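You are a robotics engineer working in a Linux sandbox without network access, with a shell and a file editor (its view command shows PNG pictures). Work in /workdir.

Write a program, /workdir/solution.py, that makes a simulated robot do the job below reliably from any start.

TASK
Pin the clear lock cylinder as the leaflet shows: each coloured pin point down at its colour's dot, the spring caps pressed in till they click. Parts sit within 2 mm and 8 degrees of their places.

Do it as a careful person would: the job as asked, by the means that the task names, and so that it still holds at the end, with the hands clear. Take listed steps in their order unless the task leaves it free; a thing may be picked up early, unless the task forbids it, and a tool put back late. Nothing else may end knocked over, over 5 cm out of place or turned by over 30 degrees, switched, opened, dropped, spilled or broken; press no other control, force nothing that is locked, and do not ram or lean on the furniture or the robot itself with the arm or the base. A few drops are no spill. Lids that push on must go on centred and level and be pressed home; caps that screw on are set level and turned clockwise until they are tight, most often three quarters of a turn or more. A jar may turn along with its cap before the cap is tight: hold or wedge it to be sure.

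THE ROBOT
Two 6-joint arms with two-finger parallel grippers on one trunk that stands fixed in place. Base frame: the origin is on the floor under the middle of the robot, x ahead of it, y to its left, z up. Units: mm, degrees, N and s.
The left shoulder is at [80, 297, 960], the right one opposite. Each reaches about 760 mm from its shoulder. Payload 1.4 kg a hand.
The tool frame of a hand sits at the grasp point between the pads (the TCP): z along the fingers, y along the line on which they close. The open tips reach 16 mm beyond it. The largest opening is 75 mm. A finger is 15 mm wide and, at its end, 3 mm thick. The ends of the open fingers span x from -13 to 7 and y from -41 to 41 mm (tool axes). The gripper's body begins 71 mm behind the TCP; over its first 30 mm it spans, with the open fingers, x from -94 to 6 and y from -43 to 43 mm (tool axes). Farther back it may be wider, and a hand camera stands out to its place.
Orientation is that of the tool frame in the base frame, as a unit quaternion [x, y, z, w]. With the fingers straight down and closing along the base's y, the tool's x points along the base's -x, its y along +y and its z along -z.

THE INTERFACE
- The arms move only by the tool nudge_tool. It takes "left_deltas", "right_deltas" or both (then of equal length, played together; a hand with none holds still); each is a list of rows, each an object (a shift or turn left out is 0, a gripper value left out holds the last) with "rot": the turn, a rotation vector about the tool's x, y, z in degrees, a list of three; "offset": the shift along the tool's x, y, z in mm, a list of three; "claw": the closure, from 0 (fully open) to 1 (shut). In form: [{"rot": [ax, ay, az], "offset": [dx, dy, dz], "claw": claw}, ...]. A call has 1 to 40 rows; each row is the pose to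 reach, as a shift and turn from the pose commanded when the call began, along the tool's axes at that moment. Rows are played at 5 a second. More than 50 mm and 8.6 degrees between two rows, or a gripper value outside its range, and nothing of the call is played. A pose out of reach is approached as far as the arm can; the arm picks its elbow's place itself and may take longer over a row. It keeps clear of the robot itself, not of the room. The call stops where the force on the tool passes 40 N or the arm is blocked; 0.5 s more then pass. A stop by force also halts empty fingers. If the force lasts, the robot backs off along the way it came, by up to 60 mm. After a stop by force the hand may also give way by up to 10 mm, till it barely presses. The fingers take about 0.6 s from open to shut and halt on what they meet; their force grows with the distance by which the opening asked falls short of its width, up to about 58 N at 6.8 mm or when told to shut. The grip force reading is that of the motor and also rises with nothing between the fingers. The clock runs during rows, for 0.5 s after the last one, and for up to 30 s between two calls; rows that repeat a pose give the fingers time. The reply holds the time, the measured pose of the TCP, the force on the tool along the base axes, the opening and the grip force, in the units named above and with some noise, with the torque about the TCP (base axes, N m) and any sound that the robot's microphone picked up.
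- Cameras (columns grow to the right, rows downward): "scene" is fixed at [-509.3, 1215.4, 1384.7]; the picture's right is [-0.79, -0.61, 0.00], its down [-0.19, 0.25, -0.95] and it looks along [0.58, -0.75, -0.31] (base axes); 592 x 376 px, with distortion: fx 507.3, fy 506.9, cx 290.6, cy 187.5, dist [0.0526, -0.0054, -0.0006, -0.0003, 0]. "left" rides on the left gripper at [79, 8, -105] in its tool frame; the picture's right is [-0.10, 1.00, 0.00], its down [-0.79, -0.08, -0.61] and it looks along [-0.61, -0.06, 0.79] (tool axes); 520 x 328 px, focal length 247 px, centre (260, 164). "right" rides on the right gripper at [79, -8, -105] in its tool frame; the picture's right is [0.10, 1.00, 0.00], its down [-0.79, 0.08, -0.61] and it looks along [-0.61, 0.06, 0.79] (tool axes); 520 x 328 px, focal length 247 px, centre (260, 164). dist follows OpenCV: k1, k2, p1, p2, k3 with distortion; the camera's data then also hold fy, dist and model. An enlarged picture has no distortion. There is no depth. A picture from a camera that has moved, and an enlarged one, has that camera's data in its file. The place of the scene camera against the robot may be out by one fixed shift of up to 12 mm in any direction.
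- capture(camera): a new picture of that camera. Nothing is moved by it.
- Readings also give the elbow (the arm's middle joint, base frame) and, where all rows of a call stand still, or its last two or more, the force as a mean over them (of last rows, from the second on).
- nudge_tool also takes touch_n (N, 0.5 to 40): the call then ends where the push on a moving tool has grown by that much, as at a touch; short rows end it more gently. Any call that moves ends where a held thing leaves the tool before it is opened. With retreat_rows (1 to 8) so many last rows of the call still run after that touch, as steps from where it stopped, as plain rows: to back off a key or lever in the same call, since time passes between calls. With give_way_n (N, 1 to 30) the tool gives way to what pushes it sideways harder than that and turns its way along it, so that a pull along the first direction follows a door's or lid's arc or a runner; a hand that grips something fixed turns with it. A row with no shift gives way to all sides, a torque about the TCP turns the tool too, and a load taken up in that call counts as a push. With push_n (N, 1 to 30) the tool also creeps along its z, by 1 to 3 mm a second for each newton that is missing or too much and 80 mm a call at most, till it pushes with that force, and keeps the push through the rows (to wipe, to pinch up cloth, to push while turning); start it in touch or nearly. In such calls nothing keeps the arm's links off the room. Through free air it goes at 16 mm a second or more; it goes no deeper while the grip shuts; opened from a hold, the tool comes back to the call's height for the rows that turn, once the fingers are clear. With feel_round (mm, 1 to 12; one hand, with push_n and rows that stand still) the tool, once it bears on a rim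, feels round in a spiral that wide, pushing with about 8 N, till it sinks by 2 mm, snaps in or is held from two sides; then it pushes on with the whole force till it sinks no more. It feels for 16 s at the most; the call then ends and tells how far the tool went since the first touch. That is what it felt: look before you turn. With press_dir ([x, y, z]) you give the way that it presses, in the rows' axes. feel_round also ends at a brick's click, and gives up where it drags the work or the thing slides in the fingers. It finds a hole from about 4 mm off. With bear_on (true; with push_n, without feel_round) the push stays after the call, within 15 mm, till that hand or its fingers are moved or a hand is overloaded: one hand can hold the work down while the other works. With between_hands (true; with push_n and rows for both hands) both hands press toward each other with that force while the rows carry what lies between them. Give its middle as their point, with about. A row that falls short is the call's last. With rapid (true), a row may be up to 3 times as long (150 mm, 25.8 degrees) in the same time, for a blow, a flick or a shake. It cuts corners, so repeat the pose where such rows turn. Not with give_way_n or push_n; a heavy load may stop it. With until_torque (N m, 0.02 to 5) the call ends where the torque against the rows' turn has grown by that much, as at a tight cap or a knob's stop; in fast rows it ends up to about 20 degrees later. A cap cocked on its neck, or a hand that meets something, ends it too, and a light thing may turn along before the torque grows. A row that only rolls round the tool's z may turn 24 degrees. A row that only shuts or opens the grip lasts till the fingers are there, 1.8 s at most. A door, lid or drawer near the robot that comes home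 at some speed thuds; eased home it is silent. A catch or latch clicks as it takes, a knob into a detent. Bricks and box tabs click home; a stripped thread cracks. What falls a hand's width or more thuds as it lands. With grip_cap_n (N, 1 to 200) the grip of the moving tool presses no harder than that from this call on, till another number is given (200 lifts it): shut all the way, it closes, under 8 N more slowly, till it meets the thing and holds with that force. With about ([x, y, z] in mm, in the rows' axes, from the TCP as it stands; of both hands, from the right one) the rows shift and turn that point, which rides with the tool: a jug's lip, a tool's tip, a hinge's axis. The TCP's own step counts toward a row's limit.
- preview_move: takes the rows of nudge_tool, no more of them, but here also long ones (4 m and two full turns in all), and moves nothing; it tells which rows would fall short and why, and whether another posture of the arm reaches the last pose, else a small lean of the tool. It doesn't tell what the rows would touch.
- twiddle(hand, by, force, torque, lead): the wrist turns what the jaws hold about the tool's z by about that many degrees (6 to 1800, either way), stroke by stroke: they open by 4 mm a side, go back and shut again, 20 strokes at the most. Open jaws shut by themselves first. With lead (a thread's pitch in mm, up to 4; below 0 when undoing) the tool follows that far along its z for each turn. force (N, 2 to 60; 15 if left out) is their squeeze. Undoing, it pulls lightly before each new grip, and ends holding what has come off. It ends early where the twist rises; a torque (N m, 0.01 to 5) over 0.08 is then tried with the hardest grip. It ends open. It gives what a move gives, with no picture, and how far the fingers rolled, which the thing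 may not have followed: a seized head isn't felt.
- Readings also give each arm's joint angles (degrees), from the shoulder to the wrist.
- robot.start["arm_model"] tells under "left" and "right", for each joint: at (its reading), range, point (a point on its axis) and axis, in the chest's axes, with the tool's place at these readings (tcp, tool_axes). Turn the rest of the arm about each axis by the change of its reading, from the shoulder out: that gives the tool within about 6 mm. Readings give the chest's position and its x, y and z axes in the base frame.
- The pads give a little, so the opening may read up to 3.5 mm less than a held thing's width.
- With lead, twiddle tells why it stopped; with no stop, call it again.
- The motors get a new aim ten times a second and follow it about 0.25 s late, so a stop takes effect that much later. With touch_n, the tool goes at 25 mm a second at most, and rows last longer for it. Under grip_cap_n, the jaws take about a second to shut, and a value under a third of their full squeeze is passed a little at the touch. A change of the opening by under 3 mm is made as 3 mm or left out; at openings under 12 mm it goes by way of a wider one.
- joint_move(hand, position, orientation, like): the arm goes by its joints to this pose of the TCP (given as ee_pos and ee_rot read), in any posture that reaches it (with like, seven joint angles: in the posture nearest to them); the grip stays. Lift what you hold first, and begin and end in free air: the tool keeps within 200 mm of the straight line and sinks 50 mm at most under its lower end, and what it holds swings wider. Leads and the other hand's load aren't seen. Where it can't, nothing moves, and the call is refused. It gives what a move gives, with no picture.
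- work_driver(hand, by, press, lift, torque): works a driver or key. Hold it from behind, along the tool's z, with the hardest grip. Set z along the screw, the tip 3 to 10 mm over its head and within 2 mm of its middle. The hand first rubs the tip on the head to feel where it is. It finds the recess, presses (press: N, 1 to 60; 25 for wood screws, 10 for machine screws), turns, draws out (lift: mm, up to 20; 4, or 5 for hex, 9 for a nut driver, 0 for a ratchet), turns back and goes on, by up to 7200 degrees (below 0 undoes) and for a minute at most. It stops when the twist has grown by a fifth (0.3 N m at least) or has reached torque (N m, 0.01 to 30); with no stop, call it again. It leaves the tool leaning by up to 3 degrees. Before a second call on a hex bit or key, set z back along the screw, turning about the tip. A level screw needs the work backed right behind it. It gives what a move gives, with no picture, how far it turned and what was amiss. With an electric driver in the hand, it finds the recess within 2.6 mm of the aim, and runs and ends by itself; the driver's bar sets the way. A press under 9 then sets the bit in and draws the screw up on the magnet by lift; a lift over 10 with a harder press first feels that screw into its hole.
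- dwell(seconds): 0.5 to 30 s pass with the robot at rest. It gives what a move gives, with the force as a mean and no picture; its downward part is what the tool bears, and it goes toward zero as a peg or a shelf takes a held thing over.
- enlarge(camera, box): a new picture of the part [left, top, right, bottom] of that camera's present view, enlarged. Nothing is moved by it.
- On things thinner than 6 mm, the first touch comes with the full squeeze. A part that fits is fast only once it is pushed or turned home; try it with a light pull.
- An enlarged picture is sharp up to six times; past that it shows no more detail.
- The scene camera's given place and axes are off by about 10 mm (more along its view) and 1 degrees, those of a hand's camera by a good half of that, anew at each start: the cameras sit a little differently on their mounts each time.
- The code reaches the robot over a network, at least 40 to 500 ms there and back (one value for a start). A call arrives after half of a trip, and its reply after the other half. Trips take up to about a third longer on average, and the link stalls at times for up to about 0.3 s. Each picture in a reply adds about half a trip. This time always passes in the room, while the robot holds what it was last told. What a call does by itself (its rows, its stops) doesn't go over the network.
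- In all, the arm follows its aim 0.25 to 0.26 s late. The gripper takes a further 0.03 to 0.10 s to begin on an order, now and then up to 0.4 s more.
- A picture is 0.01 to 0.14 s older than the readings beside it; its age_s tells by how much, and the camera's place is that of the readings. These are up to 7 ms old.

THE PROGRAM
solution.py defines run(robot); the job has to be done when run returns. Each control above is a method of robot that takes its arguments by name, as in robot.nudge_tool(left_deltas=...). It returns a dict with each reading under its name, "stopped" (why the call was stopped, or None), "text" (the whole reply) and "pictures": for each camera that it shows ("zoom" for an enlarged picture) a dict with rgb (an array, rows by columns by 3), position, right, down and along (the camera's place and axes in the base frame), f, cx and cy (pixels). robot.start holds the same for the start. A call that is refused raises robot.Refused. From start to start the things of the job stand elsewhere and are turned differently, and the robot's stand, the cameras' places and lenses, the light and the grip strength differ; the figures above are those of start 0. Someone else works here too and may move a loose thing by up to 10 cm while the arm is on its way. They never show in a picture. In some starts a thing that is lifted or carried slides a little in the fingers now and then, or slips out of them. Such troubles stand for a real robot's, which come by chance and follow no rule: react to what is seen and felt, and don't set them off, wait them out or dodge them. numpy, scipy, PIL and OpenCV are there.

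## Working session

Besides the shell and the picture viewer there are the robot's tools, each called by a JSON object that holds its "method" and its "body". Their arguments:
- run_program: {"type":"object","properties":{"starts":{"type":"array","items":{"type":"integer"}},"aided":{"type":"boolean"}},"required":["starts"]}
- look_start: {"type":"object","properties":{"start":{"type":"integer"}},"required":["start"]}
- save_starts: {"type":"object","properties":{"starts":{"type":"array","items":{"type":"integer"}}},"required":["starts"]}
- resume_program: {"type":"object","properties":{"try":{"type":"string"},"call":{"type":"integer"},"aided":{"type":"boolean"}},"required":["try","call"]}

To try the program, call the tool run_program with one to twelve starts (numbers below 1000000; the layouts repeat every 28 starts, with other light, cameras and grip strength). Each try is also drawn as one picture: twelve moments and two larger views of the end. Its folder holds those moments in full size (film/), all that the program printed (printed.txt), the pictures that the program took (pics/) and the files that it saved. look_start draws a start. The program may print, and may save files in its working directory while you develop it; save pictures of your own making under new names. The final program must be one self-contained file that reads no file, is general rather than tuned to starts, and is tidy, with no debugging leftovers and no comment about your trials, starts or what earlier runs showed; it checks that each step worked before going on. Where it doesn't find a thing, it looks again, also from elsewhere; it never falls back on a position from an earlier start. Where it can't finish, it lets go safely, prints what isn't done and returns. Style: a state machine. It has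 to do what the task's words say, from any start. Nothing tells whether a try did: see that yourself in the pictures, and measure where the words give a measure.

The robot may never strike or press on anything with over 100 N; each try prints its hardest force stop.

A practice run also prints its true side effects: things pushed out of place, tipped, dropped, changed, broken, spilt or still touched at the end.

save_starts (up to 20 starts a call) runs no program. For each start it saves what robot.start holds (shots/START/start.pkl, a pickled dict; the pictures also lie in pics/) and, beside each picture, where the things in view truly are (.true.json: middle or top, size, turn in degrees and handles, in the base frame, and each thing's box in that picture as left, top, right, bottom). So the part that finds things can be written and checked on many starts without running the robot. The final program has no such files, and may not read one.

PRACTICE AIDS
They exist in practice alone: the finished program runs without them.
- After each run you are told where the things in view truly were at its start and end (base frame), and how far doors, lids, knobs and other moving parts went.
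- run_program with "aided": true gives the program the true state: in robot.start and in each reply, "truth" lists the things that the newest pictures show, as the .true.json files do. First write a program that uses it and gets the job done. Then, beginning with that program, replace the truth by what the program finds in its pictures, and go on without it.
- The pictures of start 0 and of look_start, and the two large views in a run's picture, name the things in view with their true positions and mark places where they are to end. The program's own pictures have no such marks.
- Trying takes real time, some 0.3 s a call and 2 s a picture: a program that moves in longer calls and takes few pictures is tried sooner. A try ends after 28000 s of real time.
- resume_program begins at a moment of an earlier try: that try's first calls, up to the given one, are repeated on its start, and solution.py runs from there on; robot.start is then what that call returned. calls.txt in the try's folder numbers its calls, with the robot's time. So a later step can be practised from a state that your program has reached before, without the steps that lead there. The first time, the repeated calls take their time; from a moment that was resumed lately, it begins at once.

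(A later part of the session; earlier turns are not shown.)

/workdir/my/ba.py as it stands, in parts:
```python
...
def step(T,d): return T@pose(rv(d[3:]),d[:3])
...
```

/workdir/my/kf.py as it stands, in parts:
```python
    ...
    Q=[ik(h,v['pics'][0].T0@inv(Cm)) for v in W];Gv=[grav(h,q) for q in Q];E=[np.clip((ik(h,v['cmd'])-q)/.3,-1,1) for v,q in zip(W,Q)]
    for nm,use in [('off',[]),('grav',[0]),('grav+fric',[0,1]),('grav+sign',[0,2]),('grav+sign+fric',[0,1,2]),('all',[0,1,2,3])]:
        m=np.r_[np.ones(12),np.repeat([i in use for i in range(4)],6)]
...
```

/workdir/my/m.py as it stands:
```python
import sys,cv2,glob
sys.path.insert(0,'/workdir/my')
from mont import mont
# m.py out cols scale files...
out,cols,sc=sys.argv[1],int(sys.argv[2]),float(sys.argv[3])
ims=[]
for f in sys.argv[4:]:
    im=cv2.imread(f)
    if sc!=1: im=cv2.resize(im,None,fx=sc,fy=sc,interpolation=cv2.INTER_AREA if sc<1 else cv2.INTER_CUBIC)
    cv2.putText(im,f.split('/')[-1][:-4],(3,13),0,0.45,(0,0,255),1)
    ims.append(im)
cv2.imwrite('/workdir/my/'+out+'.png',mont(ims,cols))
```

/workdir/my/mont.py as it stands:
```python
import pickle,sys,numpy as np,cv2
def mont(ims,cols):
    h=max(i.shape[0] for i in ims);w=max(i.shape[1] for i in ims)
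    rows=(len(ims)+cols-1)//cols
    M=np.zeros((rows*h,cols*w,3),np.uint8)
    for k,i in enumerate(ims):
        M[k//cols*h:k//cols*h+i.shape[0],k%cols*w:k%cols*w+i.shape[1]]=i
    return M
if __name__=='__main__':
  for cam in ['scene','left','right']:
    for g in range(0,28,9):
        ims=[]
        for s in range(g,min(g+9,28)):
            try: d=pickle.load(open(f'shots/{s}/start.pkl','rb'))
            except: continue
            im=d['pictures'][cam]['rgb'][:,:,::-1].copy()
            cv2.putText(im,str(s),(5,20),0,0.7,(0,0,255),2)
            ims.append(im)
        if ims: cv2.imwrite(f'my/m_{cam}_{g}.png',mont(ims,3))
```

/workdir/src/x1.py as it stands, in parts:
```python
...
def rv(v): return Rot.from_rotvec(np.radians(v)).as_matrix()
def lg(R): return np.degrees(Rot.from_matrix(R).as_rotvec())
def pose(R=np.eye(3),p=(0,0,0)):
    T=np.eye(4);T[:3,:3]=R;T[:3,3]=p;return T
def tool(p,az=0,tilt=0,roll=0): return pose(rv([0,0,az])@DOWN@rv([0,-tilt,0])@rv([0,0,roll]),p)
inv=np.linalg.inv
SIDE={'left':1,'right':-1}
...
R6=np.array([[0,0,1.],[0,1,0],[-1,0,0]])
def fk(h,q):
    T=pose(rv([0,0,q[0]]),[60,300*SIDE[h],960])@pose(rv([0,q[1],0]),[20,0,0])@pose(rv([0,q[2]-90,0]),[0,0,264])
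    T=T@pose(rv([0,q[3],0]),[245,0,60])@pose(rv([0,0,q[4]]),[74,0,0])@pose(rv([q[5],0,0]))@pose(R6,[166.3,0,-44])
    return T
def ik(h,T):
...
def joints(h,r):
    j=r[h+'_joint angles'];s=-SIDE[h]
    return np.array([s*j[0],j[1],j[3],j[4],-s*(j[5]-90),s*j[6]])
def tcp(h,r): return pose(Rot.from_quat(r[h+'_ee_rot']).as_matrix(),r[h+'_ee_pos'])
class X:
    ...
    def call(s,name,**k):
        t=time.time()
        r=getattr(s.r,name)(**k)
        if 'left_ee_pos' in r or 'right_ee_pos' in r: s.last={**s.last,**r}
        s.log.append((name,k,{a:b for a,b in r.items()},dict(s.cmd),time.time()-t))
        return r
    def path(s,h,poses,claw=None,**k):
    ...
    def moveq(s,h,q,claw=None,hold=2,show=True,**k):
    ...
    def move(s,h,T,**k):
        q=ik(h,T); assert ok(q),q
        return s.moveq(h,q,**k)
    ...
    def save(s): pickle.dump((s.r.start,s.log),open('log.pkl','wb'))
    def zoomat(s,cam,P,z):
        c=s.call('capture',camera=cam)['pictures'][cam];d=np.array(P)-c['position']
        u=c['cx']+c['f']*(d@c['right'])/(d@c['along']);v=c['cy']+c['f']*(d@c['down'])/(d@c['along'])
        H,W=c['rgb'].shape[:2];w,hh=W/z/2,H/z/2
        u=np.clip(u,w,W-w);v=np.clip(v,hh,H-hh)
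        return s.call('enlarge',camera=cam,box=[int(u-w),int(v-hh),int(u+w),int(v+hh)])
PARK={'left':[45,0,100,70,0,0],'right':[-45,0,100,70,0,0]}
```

View /workdir/my/a.png

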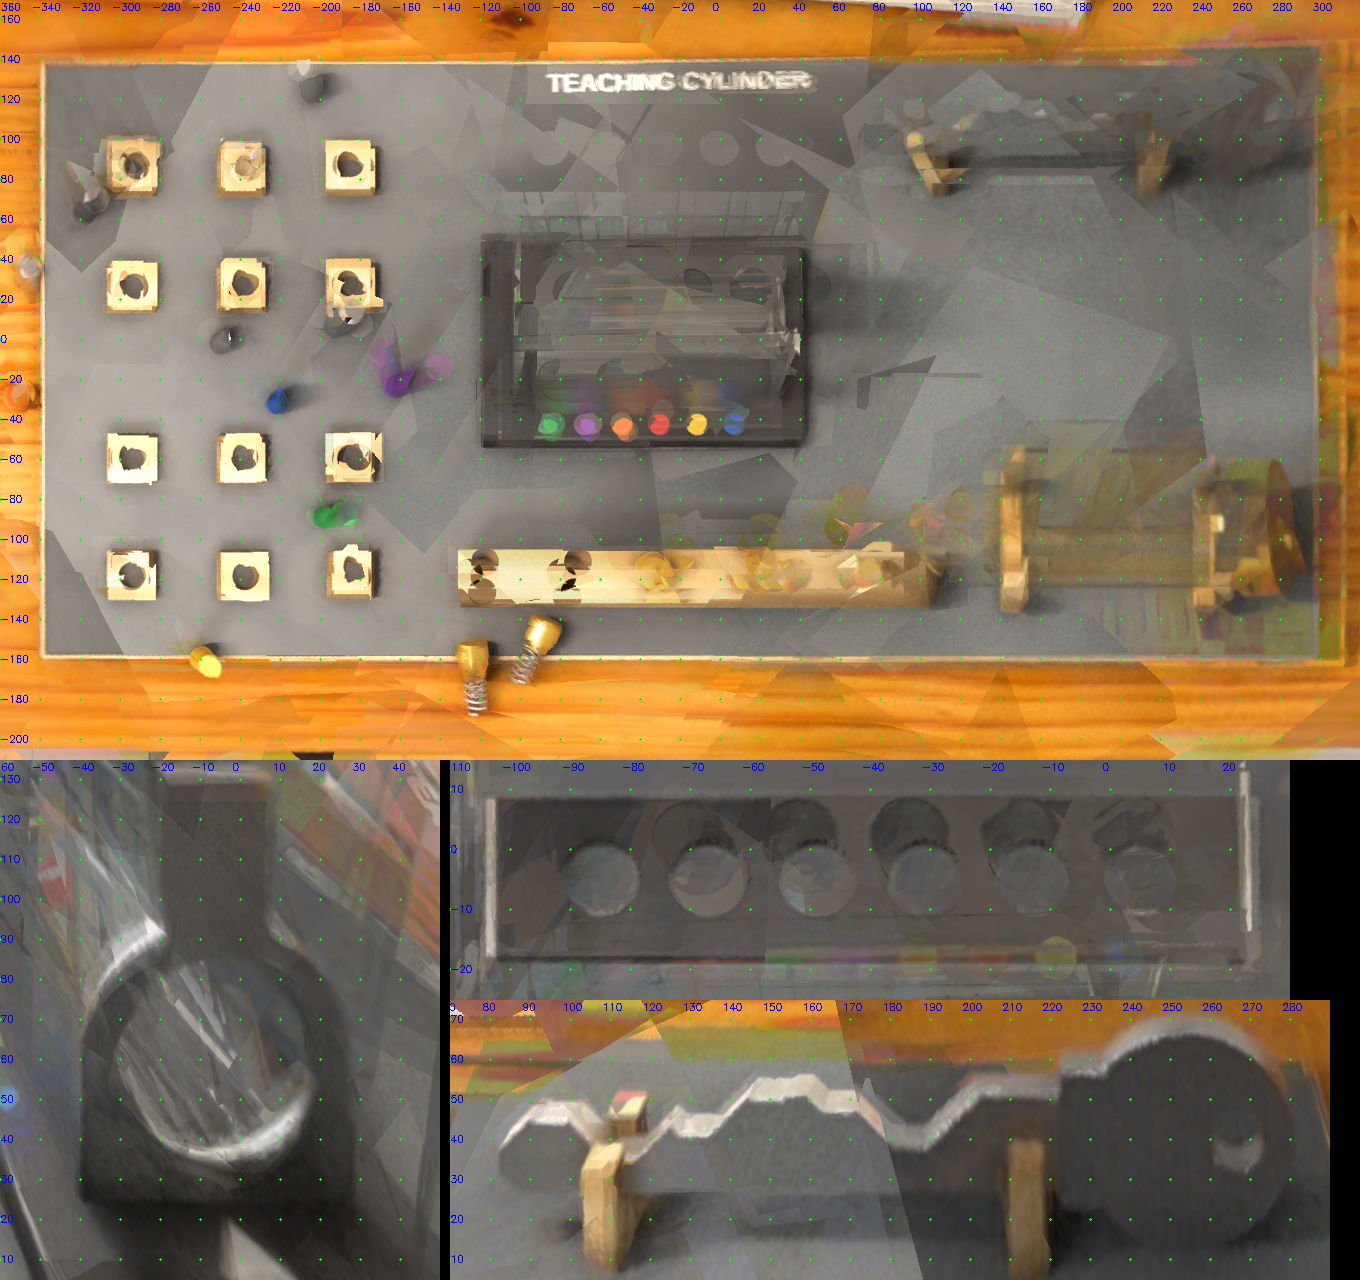

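```bash
cd /workdir; python3 - <<'E'
s=open('my/kf.py').read()
i=s.index("    for nm,use in")
s=s[:i]+'''
    blocks=dict(off=(0,6),cam=(6,12),grav=(12,18),fric=(18,24),sign=(24,30),bt=(30,33),br=(33,36),gain=(36,42),link=(42,48))
    def fk2(h,q,l):
        T=pose(rv([0,0,q[0]]),[60,300*SIDE[h],960])@pose(rv([0,q[1],0]),[20+l[0],l[1],0])@pose(rv([0,q[2]-90,0]),[0,0,264+l[2]])
        return T@pose(rv([0,q[3],0]),[245+l[3],0,60])@pose(rv([0,0,q[4]]),[74+l[4],0,l[5]])@pose(rv([q[5],0,0]))@pose(R6,[166.3,0,-44])
    for use in ['bt','bt br','bt fric','bt fric grav','bt fric grav sign','bt fric grav br','bt fric grav gain','bt fric grav link']:
        m=np.zeros(48)
        for b in ['off','cam']+use.split(): m[slice(*blocks[b])]=1
        m[24:27]=0;I=np.where(m)[0]
        def res(p0):
            p=np.zeros(48);p[I]=p0
            D=[inv(pose(p=-np.array(v['org']))@pose(rv(p[33:36]),p[30:33])@step(fk2(h,q+p[:6]+p[12:18]*(t-np.mean(Gv,0))+p[18:24]*e+p[24:30]*np.tanh(t/.05)+p[36:42]*(q-np.mean(Q,0))/100,p[42:])@Cm,p[6:12]))@v['T'] for v,q,t,e in zip(W,Q,Gv,E)]
            return np.r_[np.concatenate([np.r_[d[:3,3]+200*(d[:3,2]-[0,0,1]),2*lg(d[:3,:3])] for d in D]),p0*.01]
        s=least_squares(res,np.zeros(len(I)),loss='soft_l1',f_scale=.3,max_nfev=25,x_scale='jac')
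        print(h,len(W),use,np.median(np.abs(s.fun[:-len(I)].reshape(-1,6)),0))
        if use in('bt fric grav',): print('   ',s.x)
'''
open('my/kf.py','w').write(s)
E
python3 my/kf.py | grep -v '^ *\[\[\|^ \[ '
```

```text
left 35 bt [0.38 0.46 0.4  0.19 0.17 0.26]
left 35 bt br [0.36 0.59 0.28 0.2  0.16 0.29]
left 35 bt fric [0.23 0.55 0.32 0.22 0.19 0.13]
left 35 bt fric grav [0.28 0.42 0.39 0.16 0.15 0.1 ]
    [ -0.29  -0.46  -0.07  -3.72   2.39   0.8    0.38  -0.09   0.85   0.64  -0.36  -0.25  -0.     0.07  -0.09   0.26   0.34   0.    -0.18   0.     0.    -0.04  -0.03  -0.04 -16.79  -4.71  -1.58]
left 35 bt fric grav sign [0.28 0.4  0.37 0.2  0.15 0.11]
left 35 bt fric grav br [0.25 0.27 0.18 0.09 0.08 0.11]
left 35 bt fric grav gain [0.28 0.38 0.29 0.18 0.13 0.16]
left 35 bt fric grav link [0.27 0.37 0.29 0.16 0.15 0.1 ]
right 14 bt [1.31 0.76 0.75 0.15 0.41 0.33]
right 14 bt br [1.04 0.36 0.55 0.14 0.25 0.14]
right 14 bt fric [0.45 0.41 0.88 0.26 0.28 0.19]
right 14 bt fric grav [0.28 0.83 0.62 0.17 0.21 0.11]
    [ 0.46  1.49  0.1   3.67  0.11  0.5  -0.3  -1.15 -6.13 -0.3  -0.09 -0.14 -0.   -0.02 -0.42  1.46 -0.28 -0.   -0.3  -0.07  0.01  0.02  0.   -0.09 18.06 -8.37  1.77]
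right 14 bt fric grav sign [0.24 0.35 0.48 0.23 0.27 0.16]
right 14 bt fric grav br [0.34 0.17 0.42 0.11 0.21 0.09]
right 14 bt fric grav gain [0.28 0.49 0.49 0.11 0.15 0.18]
right 14 bt fric grav link [0.32 0.49 0.27 0.25 0.23 0.12]
left 35 bt [0.54 0.82 0.54 0.24 0.17 0.24]
left 35 bt br [0.53 0.76 0.37 0.23 0.14 0.27]
left 35 bt fric [0.41 0.34 0.26 0.11 0.11 0.14]
left 35 bt fric grav [0.26 0.39 0.3  0.08 0.11 0.13]
    [ 0.32 -0.49  0.27  1.29 -0.53 -1.23 -1.72 -0.74 -7.43 -0.72 -1.    1.89  0.    0.06 -0.01  0.54  0.35 -0.   -0.2  -0.05  0.   -0.04 -0.07 -0.08  5.69  0.13 -3.15]
left 35 bt fric grav sign [0.25 0.28 0.3  0.1  0.09 0.16]
left 35 bt fric grav br [0.17 0.33 0.22 0.08 0.12 0.09]
left 35 bt fric grav gain [0.28 0.3  0.3  0.08 0.1  0.13]
left 35 bt fric grav link [0.25 0.35 0.33 0.08 0.09 0.11]
right 22 bt [0.27 0.44 0.35 0.19 0.21 0.24]
right 22 bt br [0.17 0.36 0.34 0.27 0.16 0.3 ]
right 22 bt fric [0.09 0.26 0.28 0.18 0.13 0.2 ]
right 22 bt fric grav [0.19 0.27 0.31 0.09 0.13 0.14]
    [-0.2  -0.26  0.3   1.41  0.89  2.99  1.34 -4.28 -6.04  0.05 -0.44  0.44  0.    0.04 -0.05  0.59  0.51 -0.   -0.12 -0.05 -0.01 -0.03 -0.01 -0.06  6.88 -4.75 -2.65]
right 22 bt fric grav sign [0.16 0.28 0.29 0.09 0.13 0.16]
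right 22 bt fric grav br [0.17 0.24 0.3  0.1  0.11 0.15]
right 22 bt fric grav gain [0.17 0.2  0.24 0.09 0.14 0.15]
right 22 bt fric grav link [0.18 0.23 0.26 0.1  0.12 0.13]
```

```bash
cd /workdir; cat src/x1.py - > solution.py <<'E'
import sys
def jac(h,q):
    T=fk(h,q);return np.array([np.r_[(fk(h,q+e*.01)[:3,3]-T[:3,3])/1000,np.radians(lg(fk(h,q+e*.01)[:3,:3]@T[:3,:3].T))]/np.radians(.01) for e in np.eye(6)]).T
def run(robot):
    x=X(robot);sys.stdout=open('out.txt','w')
    def jm(h,T):
        r=x.call('joint_move',hand=h,position=T[:3,3].tolist(),orientation=Rot.from_matrix(T[:3,:3]).as_quat().tolist());x.cmd[h]=T;return r
    def sh(h,r,tag=''):
        q=ik(h,tcp(h,r));print(tag,r['time'],'dq',q-ik(h,x.cmd[h]),'tau',jac(h,q).T@np.r_[r[h+'_ft_force'],r[h+'_ft_torque']],r['stopped'] or '')
    try:
        h='left'
        sh(h,jm(h,x.cmd[h]),'jm')
        T=tool([480,230,900],0,10);q=ik(h,T)
        sh(h,x.moveq(h,q,hold=0,show=False,claw=.8),'go')
        for t in (.5,.5,1,3,10): sh(h,x.call('dwell',seconds=t),'dwell')
        for j in (0,1,2,3):
            for d in [2,.15,.15,.15,.15,-3,-.15,-.15]:
                q=q+np.eye(6)[j]*d;sh(h,x.moveq(h,q,hold=0,show=False),'j%d %.2f'%(j,d))
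        for rep in range(3):
            q=q+[1,-1,1,1,1,1]
            sh(h,x.path(h,[fk(h,q+np.array([.5,1.2,1.2,1,.7,.7])*(-1)**(i//2)*(1.5-i//2*.2)) for i in range(16)]+[fk(h,q)]),'dither')
        T=tool([400,110,900],0,0);x.move(h,T);h='right';jm(h,x.cmd[h])
        x.move(h,tool([400,-60,900],80,35),claw=0)
        P=tcp('left',x.last)
        for o,z in [((0,0,-80),1.4),((-10,0,-20),4),((0,0,0),6),((85,0,-112),6)]: x.zoomat(h,(P@np.r_[o,1])[:3],z)
        x.moveq(h,PARK[h])
        h='left';x.move(h,tool([450,330,800],0,0),claw=1)
        r=x.move(h,tool([450,330,700],0,0),touch_n=6,hold=0);print(r['text'])
        sh(h,x.call('dwell',seconds=1))
        x.cmd[h]=tcp(h,x.last);T=x.cmd[h].copy();T[2,3]+=40;x.move(h,T)
        sh(h,jm(h,x.cmd[h]),'jm')
        for z in (770,760,750,740,730,720,700,680): x.move(h,tool([450,330,z],0,0))
        x.move(h,tool([450,330,850],0,0));x.move(h,tool([650,330,850],0,65))
        for z in (820,810,800,790,780,770,760,750): x.move(h,tool([650,330,z],0,65))
        x.call('capture',camera='scene')
    finally: x.save();sys.stdout.flush()
E
```

```text
(no output)
```

{"method": "run_program", "body": {"starts": [3]}}

```text
start 3: the program crashed; ended at 59 s after 40 calls; force stops 0; side effects: none; picture: runs/008_start3/film.png
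truly, at the start (base frame, mm): cylinder core middle [492.0, -418.0, 778.0], turned -159.0 degrees; giant key middle [632.0, -331.0, 780.0], turned -90.0 degrees; green key pin middle [402.0, 41.0, 763.0], turned -79.0 degrees; driver pin middle [526.0, 216.0, 750.0], turned -104.0 degrees; purple key pin middle [490.0, 35.0, 768.0], turned -90.0 degrees; driver pin middle [547.0, 75.0, 761.0], turned -132.0 degrees; orange key pin middle [458.0, 229.0, 754.0], turned -33.0 degrees; driver pin middle [525.0, 41.0, 761.0], turned 82.0 degrees; red key pin middle [429.0, 202.0, 746.0], turned 5.0 degrees; driver pin middle [659.0, 170.0, 761.0], turned 16.0 degrees; yellow key pin middle [417.0, 109.0, 762.0], turned 20.0 degrees; driver pin middle [658.0, 68.0, 761.0], turned -44.0 degrees; blue key pin middle [490.0, 90.0, 766.0], turned -90.0 degrees; driver pin middle [602.0, 5.0, 761.0], turned -140.0 degrees; spring cap middle [403.0, -16.0, 758.0], turned -88.0 degrees; spring cap middle [428.0, -74.0, 771.0], turned -90.0 degrees
truly, at the end (base frame, mm): cylinder core middle [492.0, -418.0, 778.0], turned -159.0 degrees; giant key middle [632.0, -331.0, 780.0], turned -90.0 degrees; green key pin middle [402.0, 41.0, 763.0], turned -79.0 degrees; driver pin middle [526.0, 216.0, 750.0], turned -104.0 degrees; purple key pin middle [490.0, 35.0, 768.0], turned -90.0 degrees; driver pin middle [547.0, 75.0, 761.0], turned -132.0 degrees; orange key pin middle [458.0, 229.0, 754.0], turned -33.0 degrees; driver pin middle [525.0, 41.0, 761.0], turned 82.0 degrees; red key pin middle [429.0, 202.0, 746.0], turned 5.0 degrees; driver pin middle [659.0, 170.0, 761.0], turned 16.0 degrees; yellow key pin middle [417.0, 109.0, 762.0], turned 20.0 degrees;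 driver pin middle [658.0, 68.0, 761.0], turned -44.0 degrees; blue key pin middle [490.0, 90.0, 766.0], turned -90.0 degrees; driver pin middle [602.0, 5.0, 761.0], turned -140.0 degrees; spring cap middle [403.0, -16.0, 758.0], turned -88.0 degrees; spring cap middle [428.0, -74.0, 771.0], turned -90.0 degrees
Traceback (most recent call last):
  File "solution.py", line 98, in run
    sh(h,x.path(h,[fk(h,q+np.array([.5,1.2,1.2,1,.7,.7])*(-1)**(i//2)*(1.5-i//2*.2)) for i in range(16)]+[fk(h,q)]),'dither')
         ~~~~~~^^^^^^^^^^^^^^^^^^^^^^^^^^^^^^^^^^^^^^^^^^^^^^^^^^^^^^^^^^^^^^^^^^^^^^^^^^^^^^^^^^^^^^^^^^^^^^^^^^^^
  File "solution.py", line 54, in path
    return s.call('nudge_tool',**{h+'_deltas':rows},**k)
           ~~~~~~^^^^^^^^^^^^^^^^^^^^^^^^^^^^^^^^^^^^^^^
  File "solution.py", line 42, in call
    r=getattr(s.r,name)(**k)
Refused: row 3 steps farther than a row can; nothing moved
```

```bash
cd /workdir; grep -v '^right\|^chest' runs/008*/out.txt | sed 's/  */ /g'; python3 my/m.py a 3 1.2 runs/008*/pics/*zoom.png $(ls runs/008*/pics/*scene.png | tail -1)
```

```text
jm 0.9 dq [-0.06 -0.07 0.07 -0.1 0.06 0.06] tau [-0.24 -0.11 -0.07 0.01 -0.16 -0.05] 
go 3.0 dq [-0.17 -0.37 -0.12 1.03 -0.4 -0.21] tau [-0.23 -0.05 -0.71 -0.68 -0.06 -0.07] 
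dwell 4.4 dq [-0.16 -0.38 -0.04 0.63 -0.22 -0.42] tau [-0.46 -0.18 0.09 0.22 -0.25 -0.08] 
dwell 5.8 dq [-0.16 -0.38 -0.04 0.63 -0.22 -0.42] tau [0.13 0.07 0.23 0.21 0.03 0.01] 
dwell 7.7 dq [-0.15 -0.39 -0.03 0.63 -0.22 -0.4 ] tau [-0.41 -0.02 0.25 0.3 -0.17 -0.09] 
dwell 11.6 dq [-0.14 -0.39 -0.01 0.61 -0.22 -0.39] tau [-0.21 0.07 0.14 0.11 -0.07 -0.01] 
dwell 22.5 dq [-0.08 -0.37 0.02 0.57 -0.23 -0.34] tau [-0.46 0.08 -0.18 -0.23 -0.21 -0.09] 
j0 2.00 23.7 dq [-0.35 -0.28 -0.13 0.64 -0.17 -0.09] tau [-0.09 -0.15 -0.24 -0.15 -0.09 -0.02] 
j0 0.15 24.9 dq [-0.38 -0.3 -0.06 0.36 -0.15 -0.09] tau [ 0.07 -0.19 -0.41 -0.3 0.03 -0. ] 
j0 0.15 25.9 dq [-0.41 -0.3 -0.05 0.35 -0.16 -0.08] tau [-0.09 -0.09 -0.05 0. -0.01 -0.01] 
j0 0.15 27.0 dq [-0.46 -0.38 0.08 0.28 -0.17 -0.1 ] tau [-0.04 -0.25 -0.29 -0.12 -0.04 -0.02] 
j0 0.15 28.2 dq [-0.23 -0.23 -0.17 0.49 -0.33 -0.08] tau [ 0.05 -0.2 -0.14 -0.01 0.04 0.01] 
j0 -3.00 29.5 dq [ 0.24 -0.3 0.26 0.02 -0.22 0.05] tau [-0.16 0.56 1.23 0.9 -0.08 -0.02] 
j0 -0.15 30.6 dq [ 0.35 -0.33 0.2 0.1 -0.34 0.11] tau [ 0.57 0.14 -0.11 -0.19 0.21 0.06] 
j0 -0.15 31.8 dq [ 0.36 -0.25 0.16 0.06 -0.32 0.1 ] tau [ 0.19 -0.08 0.3 0.36 0.08 0.07] 
j1 2.00 32.9 dq [ 0.32 -0.91 0.23 0.04 -0.3 -0.08] tau [0.13 0.32 0.36 0.19 0.06 0.01] 
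j1 0.15 34.1 dq [ 0.27 -0.78 -0. 0.25 -0.23 -0.01] tau [0.6 0.01 0.14 0.15 0.26 0.07] 
j1 0.15 35.2 dq [ 0.26 -0.96 0.04 0.23 -0.23 -0.01] tau [ 0.12 -0.28 -0.16 0.01 0.09 0.03] 
j1 0.15 36.3 dq [ 0.23 -0.5 0.06 0.3 -0.22 -0.06] tau [0.38 0.53 1.28 1. 0.1 0.02] 
j1 0.15 37.4 dq [ 0.24 -0.63 0.01 0.33 -0.22 -0.05] tau [0.04 0.12 0.29 0.23 0. 0.03] 
j1 -3.00 38.5 dq [ 0.28 1.21 0.31 0.03 -0.27 0.01] tau [-0.43 -0.3 -1.03 -0.84 -0.11 -0.04] 
j1 -0.15 39.6 dq [ 0.21 1.17 0.11 0.19 -0.23 0.05] tau [ 0.01 0.59 0.13 -0.24 0.02 0.02] 
j1 -0.15 40.7 dq [ 0.2 1.19 0.28 0.03 -0.21 0.05] tau [ 0.31 0.02 -0.38 -0.43 0.13 0.04] 
j2 2.00 41.8 dq [ 0.21 0.87 -0.41 0.07 -0.25 -0.07] tau [ 0.18 -0.52 -1.17 -0.86 0.09 -0. ] 
j2 0.15 42.9 dq [ 0.16 0.59 0.19 -0.03 -0.2 -0.01] tau [ 0.36 0.07 -1.05 -1.1 0.12 0.02] 
j2 0.15 44.0 dq [ 0.19 0.59 0.09 -0.08 -0.2 -0.09] tau [ 0.09 0.31 0.07 -0.11 0.03 0.05] 
j2 0.15 45.2 dq [ 0.15 0.55 0.02 -0.12 -0.2 -0.02] tau [-0.07 -0.21 -0.54 -0.4 -0.05 -0.03] 
j2 0.15 46.3 dq [ 0.13 0.66 -0.3 0.07 -0.1 -0.04] tau [ 0.36 -0.29 -0.46 -0.29 0.15 0.05] 
j2 -3.00 47.4 dq [ 0.35 0.66 0.03 0.26 -0.29 -0.02] tau [-0.14 0.03 -0.67 -0.69 -0.05 -0.06] 
j2 -0.15 48.5 dq [ 0.25 0.67 0.16 0.27 -0.29 0.1 ] tau [0.16 0.37 0.37 0.13 0.08 0.03] 
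j2 -0.15 49.6 dq [ 0.2 0.74 -0.08 0.36 -0.25 0.06] tau [ 0.42 0.01 -0.4 -0.4 0.16 -0. ] 
j3 2.00 50.7 dq [ 0.2 0.69 0.05 -0.18 -0.15 0.04] tau [0.22 0.26 0.23 0.05 0.06 0.03] 
j3 0.15 51.8 dq [ 0.16 0.62 0.14 -0.35 -0.15 0.01] tau [-0.3 0.24 -0.13 -0.27 -0.15 -0.03] 
j3 0.15 52.8 dq [ 0.24 0.64 0.06 -0.44 -0.15 -0.03] tau [ 0.06 0.02 -0.99 -1.04 0.01 -0.03] 
j3 0.15 54.0 dq [ 0.17 0.57 0.18 -0.64 -0.15 0.02] tau [-0.01 -0.44 -0.78 -0.55 -0.02 0.02] 
j3 0.15 55.0 dq [ 0.26 0.57 0.18 -0.46 -0.21 -0.01] tau [ 0.17 -0.3 -0.96 -0.77 0.01 -0.02] 
j3 -3.00 56.1 dq [ 0.15 0.55 0.21 0.67 -0.24 0.01] tau [ 0.14 -0.28 -0.45 -0.27 0.04 0.04] 
j3 -0.15 57.3 dq [ 0.16 0.61 0.15 0.72 -0.22 0.02] tau [-0.28 -0.14 -0.14 -0.04 -0.13 0.01] 
j3 -0.15 58.5 dq [ 0.15 0.63 0.08 0.9 -0.22 0.01] tau [ 0.21 0.02 -0.09 -0.1 0.03 0.01] [ WARN:0@0.011] global loadsave.cpp:275 findDecoder imread_('runs/008*/pics/*zoom.png'): can't open/read file: check file path/integrity
Traceback (most recent call last):
  File "/workdir/my/m.py", line 9, in <module>
    if sc!=1: im=cv2.resize(im,None,fx=sc,fy=sc,interpolation=cv2.INTER_AREA if sc<1 else cv2.INTER_CUBIC)
                 ~~~~~~~~~~^^^^^^^^^^^^^^^^^^^^^^^^^^^^^^^^^^^^^^^^^^^^^^^^^^^^^^^^^^^^^^^^^^^^^^^^^^^^^^^
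cv2.error: OpenCV(4.12.0) /io/opencv/modules/imgproc/src/resize.cpp:4208: error: (-215:Assertion failed) !ssize.empty() in function 'resize'
```

View /workdir/my/a.png

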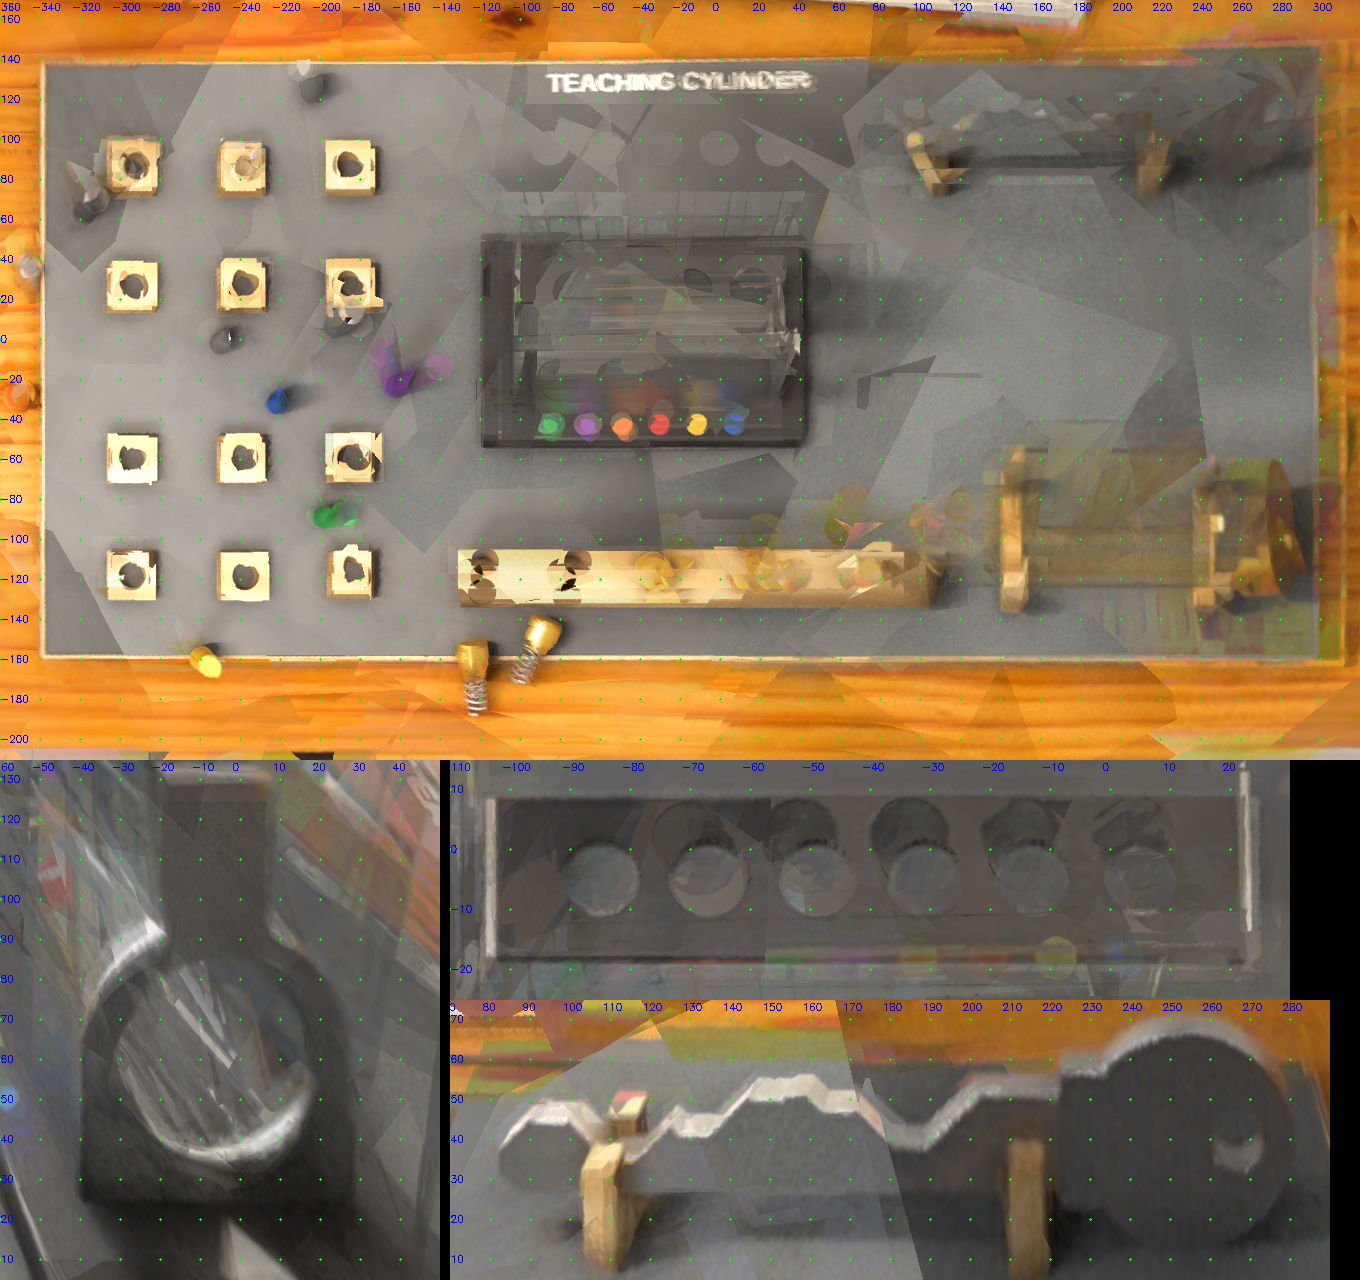

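```bash
cd /workdir; cat >> src/x1.py <<'E'
def jac(h,q):
    T=fk(h,q);return np.array([np.r_[(fk(h,q+e*.01)[:3,3]-T[:3,3]),lg(fk(h,q+e*.01)[:3,:3]@T[:3,:3].T)]/.01 for e in np.eye(6)]).T
def fused(h,r):
    q=joints(h,r);T=fk(h,q);M=tcp(h,r);w=1/np.array([.08]*3+[.04]*3);J=jac(h,q)*w[:,None]
    return q+np.linalg.solve(J.T@J+np.eye(6)/.035**2,J.T@(w*np.r_[M[:3,3]-T[:3,3],lg(M[:3,:3]@T[:3,:3].T)]))
E
cat src/x1.py - > solution.py <<'E'
import sys
def run(robot):
    x=X(robot);sys.stdout=open('out.txt','w')
    def jm(h,T):
        r=x.call('joint_move',hand=h,position=T[:3,3].tolist(),orientation=Rot.from_matrix(T[:3,:3]).as_quat().tolist());x.cmd[h]=T;return r
    def sh(h,r,tag=''):
        q=fused(h,r);print(tag,'dq',q-ik(h,x.cmd[h]),'dp',(tcp(h,r)-x.cmd[h])[:3,3],r['stopped'] or '')
    try:
        h='left'
        sh(h,jm(h,x.cmd[h]),'jm')
        T=tool([500,150,900],0,20);q=ik(h,T)
        sh(h,x.moveq(h,q,hold=0,show=False,claw=.8),'go')
        rng=np.random.default_rng(0);B=np.array([.4,1.,.8,.8,.5,.5]);s=np.array([1,1,1,-1,1,1])
        for rep in range(4):
            q=q+rng.normal(size=6)*.3
            sh(h,x.path(h,[fk(h,q+B*np.cos(i*np.pi/2)*(1.6-i*.06)*[1,1,-1,1,-1,1]) for i in range(20)]+[fk(h,q)]),'dither')
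        for prof in ([3,3,2.5,2,1.5,1,.5,0],[3,3,1,0],[3,3,1,.8,.6,.4,.3,.2,.1,0]):
          for rep in range(4):
            q=q+rng.normal(size=6)*.2
            sh(h,x.path(h,[fk(h,q-s*B*a) for a in prof]),'re%d'%len(prof))
        T=x.cmd[h]
        for rep in range(4):
            T=pose(p=rng.normal(size=3)*.7)@T
            sh(h,x.path(h,[pose(p=[0,0,a])@T for a in [12,24,24,20,16,12,8,4,0]]),'updown')
        for rep in range(3): sh(h,x.path(h,[pose(p=[0,0,-a])@x.cmd[h] for a in [2,4,6]]),'down')
        T=tool([400,110,900],0,0);x.move(h,T);h='right';jm(h,x.cmd[h])
        x.move(h,tool([400,-60,900],80,35),claw=0)
        P=tcp('left',x.last)
        for o,z in [((0,0,-80),1.4),((-10,0,-20),4),((0,0,0),6),((85,0,-112),6)]: x.zoomat(h,(P@np.r_[o,1])[:3],z)
        x.moveq(h,PARK[h])
        h='left';x.move(h,tool([450,330,800],0,0),claw=1)
        r=x.move(h,tool([450,330,700],0,0),touch_n=6,hold=0);print(r['text'][:200])
        sh(h,x.call('dwell',seconds=1))
        x.cmd[h]=tcp(h,x.last);T=x.cmd[h].copy();T[2,3]+=40;x.move(h,T)
        sh(h,jm(h,x.cmd[h]),'jm')
        for z in (770,760,750,740,730,720,700,680): x.move(h,tool([450,330,z],0,0))
        x.move(h,tool([450,330,850],0,0));x.move(h,tool([650,330,850],0,65))
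        for z in (820,810,800,790,780,770,760,750): x.move(h,tool([650,330,z],0,65))
        x.call('capture',camera='scene')
    finally: x.save();sys.stdout.flush()
E
```

```text
(no output)
```

{"method": "run_program", "body": {"starts": [3]}}

```text
start 3: the program ran to its end; ended at 125 s after 61 calls; force stops 0; side effects: none; picture: runs/009_start3/film.png
truly, at the start (base frame, mm): cylinder core middle [492.0, -418.0, 778.0], turned -159.0 degrees; giant key middle [632.0, -331.0, 780.0], turned -90.0 degrees; green key pin middle [402.0, 41.0, 763.0], turned -79.0 degrees; driver pin middle [526.0, 216.0, 750.0], turned -104.0 degrees; purple key pin middle [490.0, 35.0, 768.0], turned -90.0 degrees; driver pin middle [547.0, 75.0, 761.0], turned -132.0 degrees; orange key pin middle [458.0, 229.0, 754.0], turned -33.0 degrees; driver pin middle [525.0, 41.0, 761.0], turned 82.0 degrees; red key pin middle [429.0, 202.0, 746.0], turned 5.0 degrees; driver pin middle [659.0, 170.0, 761.0], turned 16.0 degrees; yellow key pin middle [417.0, 109.0, 762.0], turned 20.0 degrees; driver pin middle [658.0, 68.0, 761.0], turned -44.0 degrees; blue key pin middle [490.0, 90.0, 766.0], turned -90.0 degrees; driver pin middle [602.0, 5.0, 761.0], turned -140.0 degrees; spring cap middle [403.0, -16.0, 758.0], turned -88.0 degrees; spring cap middle [428.0, -74.0, 771.0], turned -90.0 degrees
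truly, at the end (base frame, mm): cylinder core middle [492.0, -418.0, 778.0], turned -159.0 degrees; giant key middle [632.0, -331.0, 780.0], turned -90.0 degrees; green key pin middle [402.0, 41.0, 763.0], turned -79.0 degrees; driver pin middle [526.0, 216.0, 750.0], turned -104.0 degrees; purple key pin middle [490.0, 35.0, 768.0], turned -90.0 degrees; driver pin middle [547.0, 75.0, 761.0], turned -132.0 degrees; orange key pin middle [458.0, 229.0, 754.0], turned -33.0 degrees; driver pin middle [525.0, 41.0, 761.0], turned 82.0 degrees; red key pin middle [429.0, 202.0, 746.0], turned 5.0 degrees; driver pin middle [659.0, 170.0, 761.0], turned 16.0 degrees; yellow key pin middle [417.0, 109.0, 762.0], turned 20.0 degrees; driver pin middle [658.0, 68.0, 761.0], turned -44.0 degrees; blue key pin middle [490.0, 90.0, 766.0], turned -90.0 degrees; driver pin middle [602.0, 5.0, 761.0], turned -140.0 degrees; spring cap middle [403.0, -16.0, 758.0], turned -88.0 degrees; spring cap middle [428.0, -74.0, 771.0], turned -90.0 degrees
```

```bash
cd /workdir; grep -v '^right\|^chest' runs/009*/out.txt | sed 's/  */ /g'; rm my/a.png; python3 my/m.py a 3 1 runs/009*/pics/*zoom.png $(ls runs/009*/pics/*scene.png | tail -1)
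```

```text
jm dq [-0.05 0.01 -0.04 -0.01 0.04 0.06] dp [ 0. -0.1 0. ] 
go dq [-0.16 -0.86 0.53 0.69 -0.83 -0.11] dp [-5.5 -2.1 3.4] 
dither dq [ 0. 0.15 0.41 -0.3 -0.01 -0.03] dp [-0.8 0.23 -3.01] 
dither dq [-0.07 0.13 0.26 -0.07 0.03 -0.05] dp [-1.22 -0.11 -2.2 ] 
dither dq [ 0.05 0.12 0.04 0.1 0. -0.17] dp [-0.63 0.52 -1.26] 
dither dq [-0.01 0.02 0.14 -0.03 -0.04 0.04] dp [-0.61 0.01 -0.91] 
re8 dq [-0.34 -1.24 0.29 0.08 -0.63 -0.41] dp [-1.99 -4.48 8.16] 
re8 dq [-0.34 -1.12 0.04 0.37 -0.68 -0.37] dp [-2.24 -4.48 8.25] 
re8 dq [-0.25 -0.87 -0.23 0.47 -0.61 -0.39] dp [-1.29 -3.88 7.66] 
re8 dq [-0.11 -1.14 -0.05 0.18 -0.82 -0.37] dp [-0.55 -3.6 8.99] 
re4 dq [-0.28 -1.53 0.33 -0.07 -0.6 -0.39] dp [-0.96 -4.25 10.24] 
re4 dq [-0.39 -1.24 -0.03 0.3 -0.27 -0.54] dp [-1.13 -4.17 9.58] 
re4 dq [-0.38 -1.17 -0.24 0.32 -0.26 -0.57] dp [-0.32 -4.38 10.04] 
re4 dq [-0.29 -1.2 -0.14 0.16 -0.42 -0.31] dp [ 0.15 -4.03 9.94] 
re10 dq [-0.25 -0.87 0.12 0.14 -0.48 -0.15] dp [-1.27 -3.32 6.04] 
re10 dq [-0.16 -1.01 0.09 0.15 -0.69 -0.24] dp [-0.88 -3.37 7.26] 
re10 dq [-0.25 -0.89 -0.04 0.19 -0.59 -0.42] dp [-0.75 -3.95 6.97] 
re10 dq [-0.13 -0.84 -0.02 0.18 -0.67 -0.17] dp [-0.56 -3.1 6.49] 
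updown dq [-0.07 -0.97 0.13 0.32 -0.7 -0.13] dp [-1.57 -2.29 6.63] 
updown dq [-0.05 -0.64 -0.39 0.61 -0.69 -0.12] dp [-0.69 -2.34 6.44] 
updown dq [ 0.01 -0.72 -0.04 0.47 -0.71 -0.05] dp [-1.47 -1.59 5.43] 
updown dq [ 0.11 -0.46 -0.53 0.59 -0.72 0.05] dp [ 0.22 -1.29 5.79] 
down dq [ 0.09 -0.72 -0.61 0.68 -0.74 0.04] dp [ 0.62 -1.69 8.19] 
down dq [ 0.18 -0.93 -0.17 0.51 -0.77 0.02] dp [-0.18 -0.79 7.69] 
down dq [ 0.08 -0.93 -0.19 0.48 -0.74 0.04] dp [-0.08 -1.59 7.89] 
26 l 69.2 at [399.6 114.5 891.6] err [-0.4 4.5 -8.4] dq [ 0.33 0.61 1.05 -0.75 0.5 0.33] F [0.7, 0.6, -0.9] gap 14.9 None 
28 r 74.0 at [402.7 -62.8 906.5] err [ 2.7 -2.8 6.5] dq [-0.34 -0.73 -0.4 0.54 -0.44 0.39] F [0.4, 0.1, 0.7] gap 75.1 None 
37 r 83.1 at [ 252.7 -489.6 990.7] err [ 1.72 1.38 -5.55] dq [ 0.3 0.8 0.5 -0.4 0.3 -0.5] F [0.8, 0.5, -0.8] gap 75.1 None 
38 l 85.8 at [452.3 331.2 807.5] err [2.3 1.2 7.5] dq [-0.25 -0.93 -0.14 0.36 1. -0.35] F [-0.4, -0.2, 0.3] gap 0.0 None 
39 l 89.5 at [453.7 332. 755.9] err [ 3.7 2. 55.9] dq [-0.25 -7.17 -1.09 7.85 1.2 -0.15] F [-0.5, 0.4, -0.8] gap 0.0 stopped in row 2 (left hand): the force on the tool changed by as much as was asked; the commanded pose now lies on the row's line, as far along as the tool got 
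time: 89.5
left_ee_pos: [453.7, 332.0, 755.9]
left_ee_rot: [0.001, 1.0, 0.01, 0.003]
left_ft_force: [-0.5, 0.4, -0.8]
left_ft_torque: [0.03, 0.03, 0.02]
left_finger_gap: 0.0
left_grasp_force: 40.3
lef
 dq [-0.23 -7.17 -1.12 7.84 1.18 -0.13] dp [ 3.7 2. 55.9] 
41 l 93.2 at [450.2 331.7 787. ] err [-3.5 -0.3 -8.9] dq [-0.05 0.66 1.07 -1.21 0.08 -0.06] F [-0.7, -0.1, -0.4] gap 0.0 None 
jm dq [ 0. 0.66 0.9 -0.81 0.07 -0.09] dp [-4.1 -0.1 -7.8] 
43 l 95.7 at [456. 331. 779.5] err [6. 1. 9.5] dq [-0.15 -0.91 -0.92 0.73 0.6 -0.15] F [-0.5, -0.4, 0.8] gap 0.0 None 
44 l 97.2 at [451.6 330.7 766.2] err [1.6 0.7 6.2] dq [-0.15 -0.67 -0.43 0.8 0.6 -0.15] F [-0.5, -0.4, 0.9] gap 0.0 None 
45 l 98.7 at [452.6 331. 756.5] err [2.6 1. 6.5] dq [-0.15 -0.69 -0.45 0.74 0.6 -0.15] F [-0.3, -1.1, 0.3] gap 0.0 None 
46 l 100.2 at [453. 330.6 755.6] err [ 3. 0.6 15.6] dq [-0.15 -1.85 -0.68 2.03 0.6 -0.15] F [-1.0, 0.1, 6.6] gap 0.0 None 
47 l 101.6 at [452.9 330.8 755.3] err [ 2.9 0.8 25.3] dq [-0.15 -3.07 -0.82 3.48 0.6 -0.15] F [-2.5, -0.1, 11.2] gap 0.0 None 
48 l 103.2 at [452.8 330.7 755. ] err [ 2.8 0.7 35. ] dq [-0.15 -4.32 -0.96 4.89 0.6 -0.15] F [-4.1, -0.1, 16.1] gap 0.0 None 
49 l 104.7 at [452.9 331.1 754.7] err [ 2.9 1.1 54.7] dq [-0.15 -6.57 -1.79 8.55 0.6 -0.05] F [-4.8, -1.1, 24.3] gap 0.0 None 
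50 l 106.2 at [451.6 331. 751.2] err [ 1.6 1. 71.2] dq [-0.15 -8.37 -2.55 12.32 0.6 -0.05] F [-5.2, -0.4, 31.6] gap 0.0 None 
51 l 108.5 at [448.8 329.9 842.9] err [-1.2 -0.1 -7.1] dq [-0.25 0.78 0.36 -0.65 0.6 -0.15] F [0.2, -0.4, -1.4] gap 0.0 None 
52 l 111.5 at [652.4 331.8 859.9] err [2.4 1.8 9.9] dq [-0.05 -0.88 -0.51 0.85 0.5 0.51] F [0.3, -1.0, 1.4] gap 0.0 None 
53 l 113.0 at [651.4 331.4 825.5] err [1.4 1.4 5.5] dq [-0.05 -0.59 -0.34 0.88 0.5 0.51] F [0.4, -0.5, 0.0] gap 0.0 None 
54 l 114.5 at [651.6 332. 817. ] err [1.6 2. 7. ] dq [-0.05 -0.84 -0.31 1.01 0.5 0.51] F [-0.3, 0.1, 1.0] gap 0.0 None 
55 l 116.0 at [651.7 331.2 806.7] err [1.7 1.2 6.7] dq [-0.05 -0.84 -0.19 0.78 0.5 0.21] F [0.8, 0.0, 1.3] gap 0.0 None 
56 l 117.5 at [650.5 331.4 795.6] err [0.5 1.4 5.6] dq [-0.05 -0.87 -0.09 0.81 0.5 0.21] F [0.2, 0.4, 1.7] gap 0.0 None 
57 l 119.0 at [649.1 331.5 784.9] err [-0.9 1.5 4.9] dq [ 0.05 -0.94 0.2 0.89 0.5 0.21] F [-1.2, -0.1, 0.9] gap 0.0 None 
58 l 120.5 at [648.5 331.7 775.3] err [-1.5 1.7 5.3] dq [ 0.05 -1.14 0.57 0.72 0.5 0.21] F [-1.9, -1.1, 0.6] gap 0.0 None 
59 l 122.0 at [648.9 331.5 774.7] err [-1.1 1.5 14.7] dq [-0.05 -2.67 0.93 1.89 0.5 0.21] F [-7.2, 0.5, 9.0] gap 0.0 None 
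60 l 124.1 at [650.3 331.5 775. ] err [ 0.3 1.5 25. ] dq [-0.05 -4.33 0.98 3.5 0.6 0.21] F [0.4, -0.8, 1.3] gap 0.0 stopped in row 3 (left hand): the arm was blocked (hand on something outside); the commanded pose is now the measured one 
```

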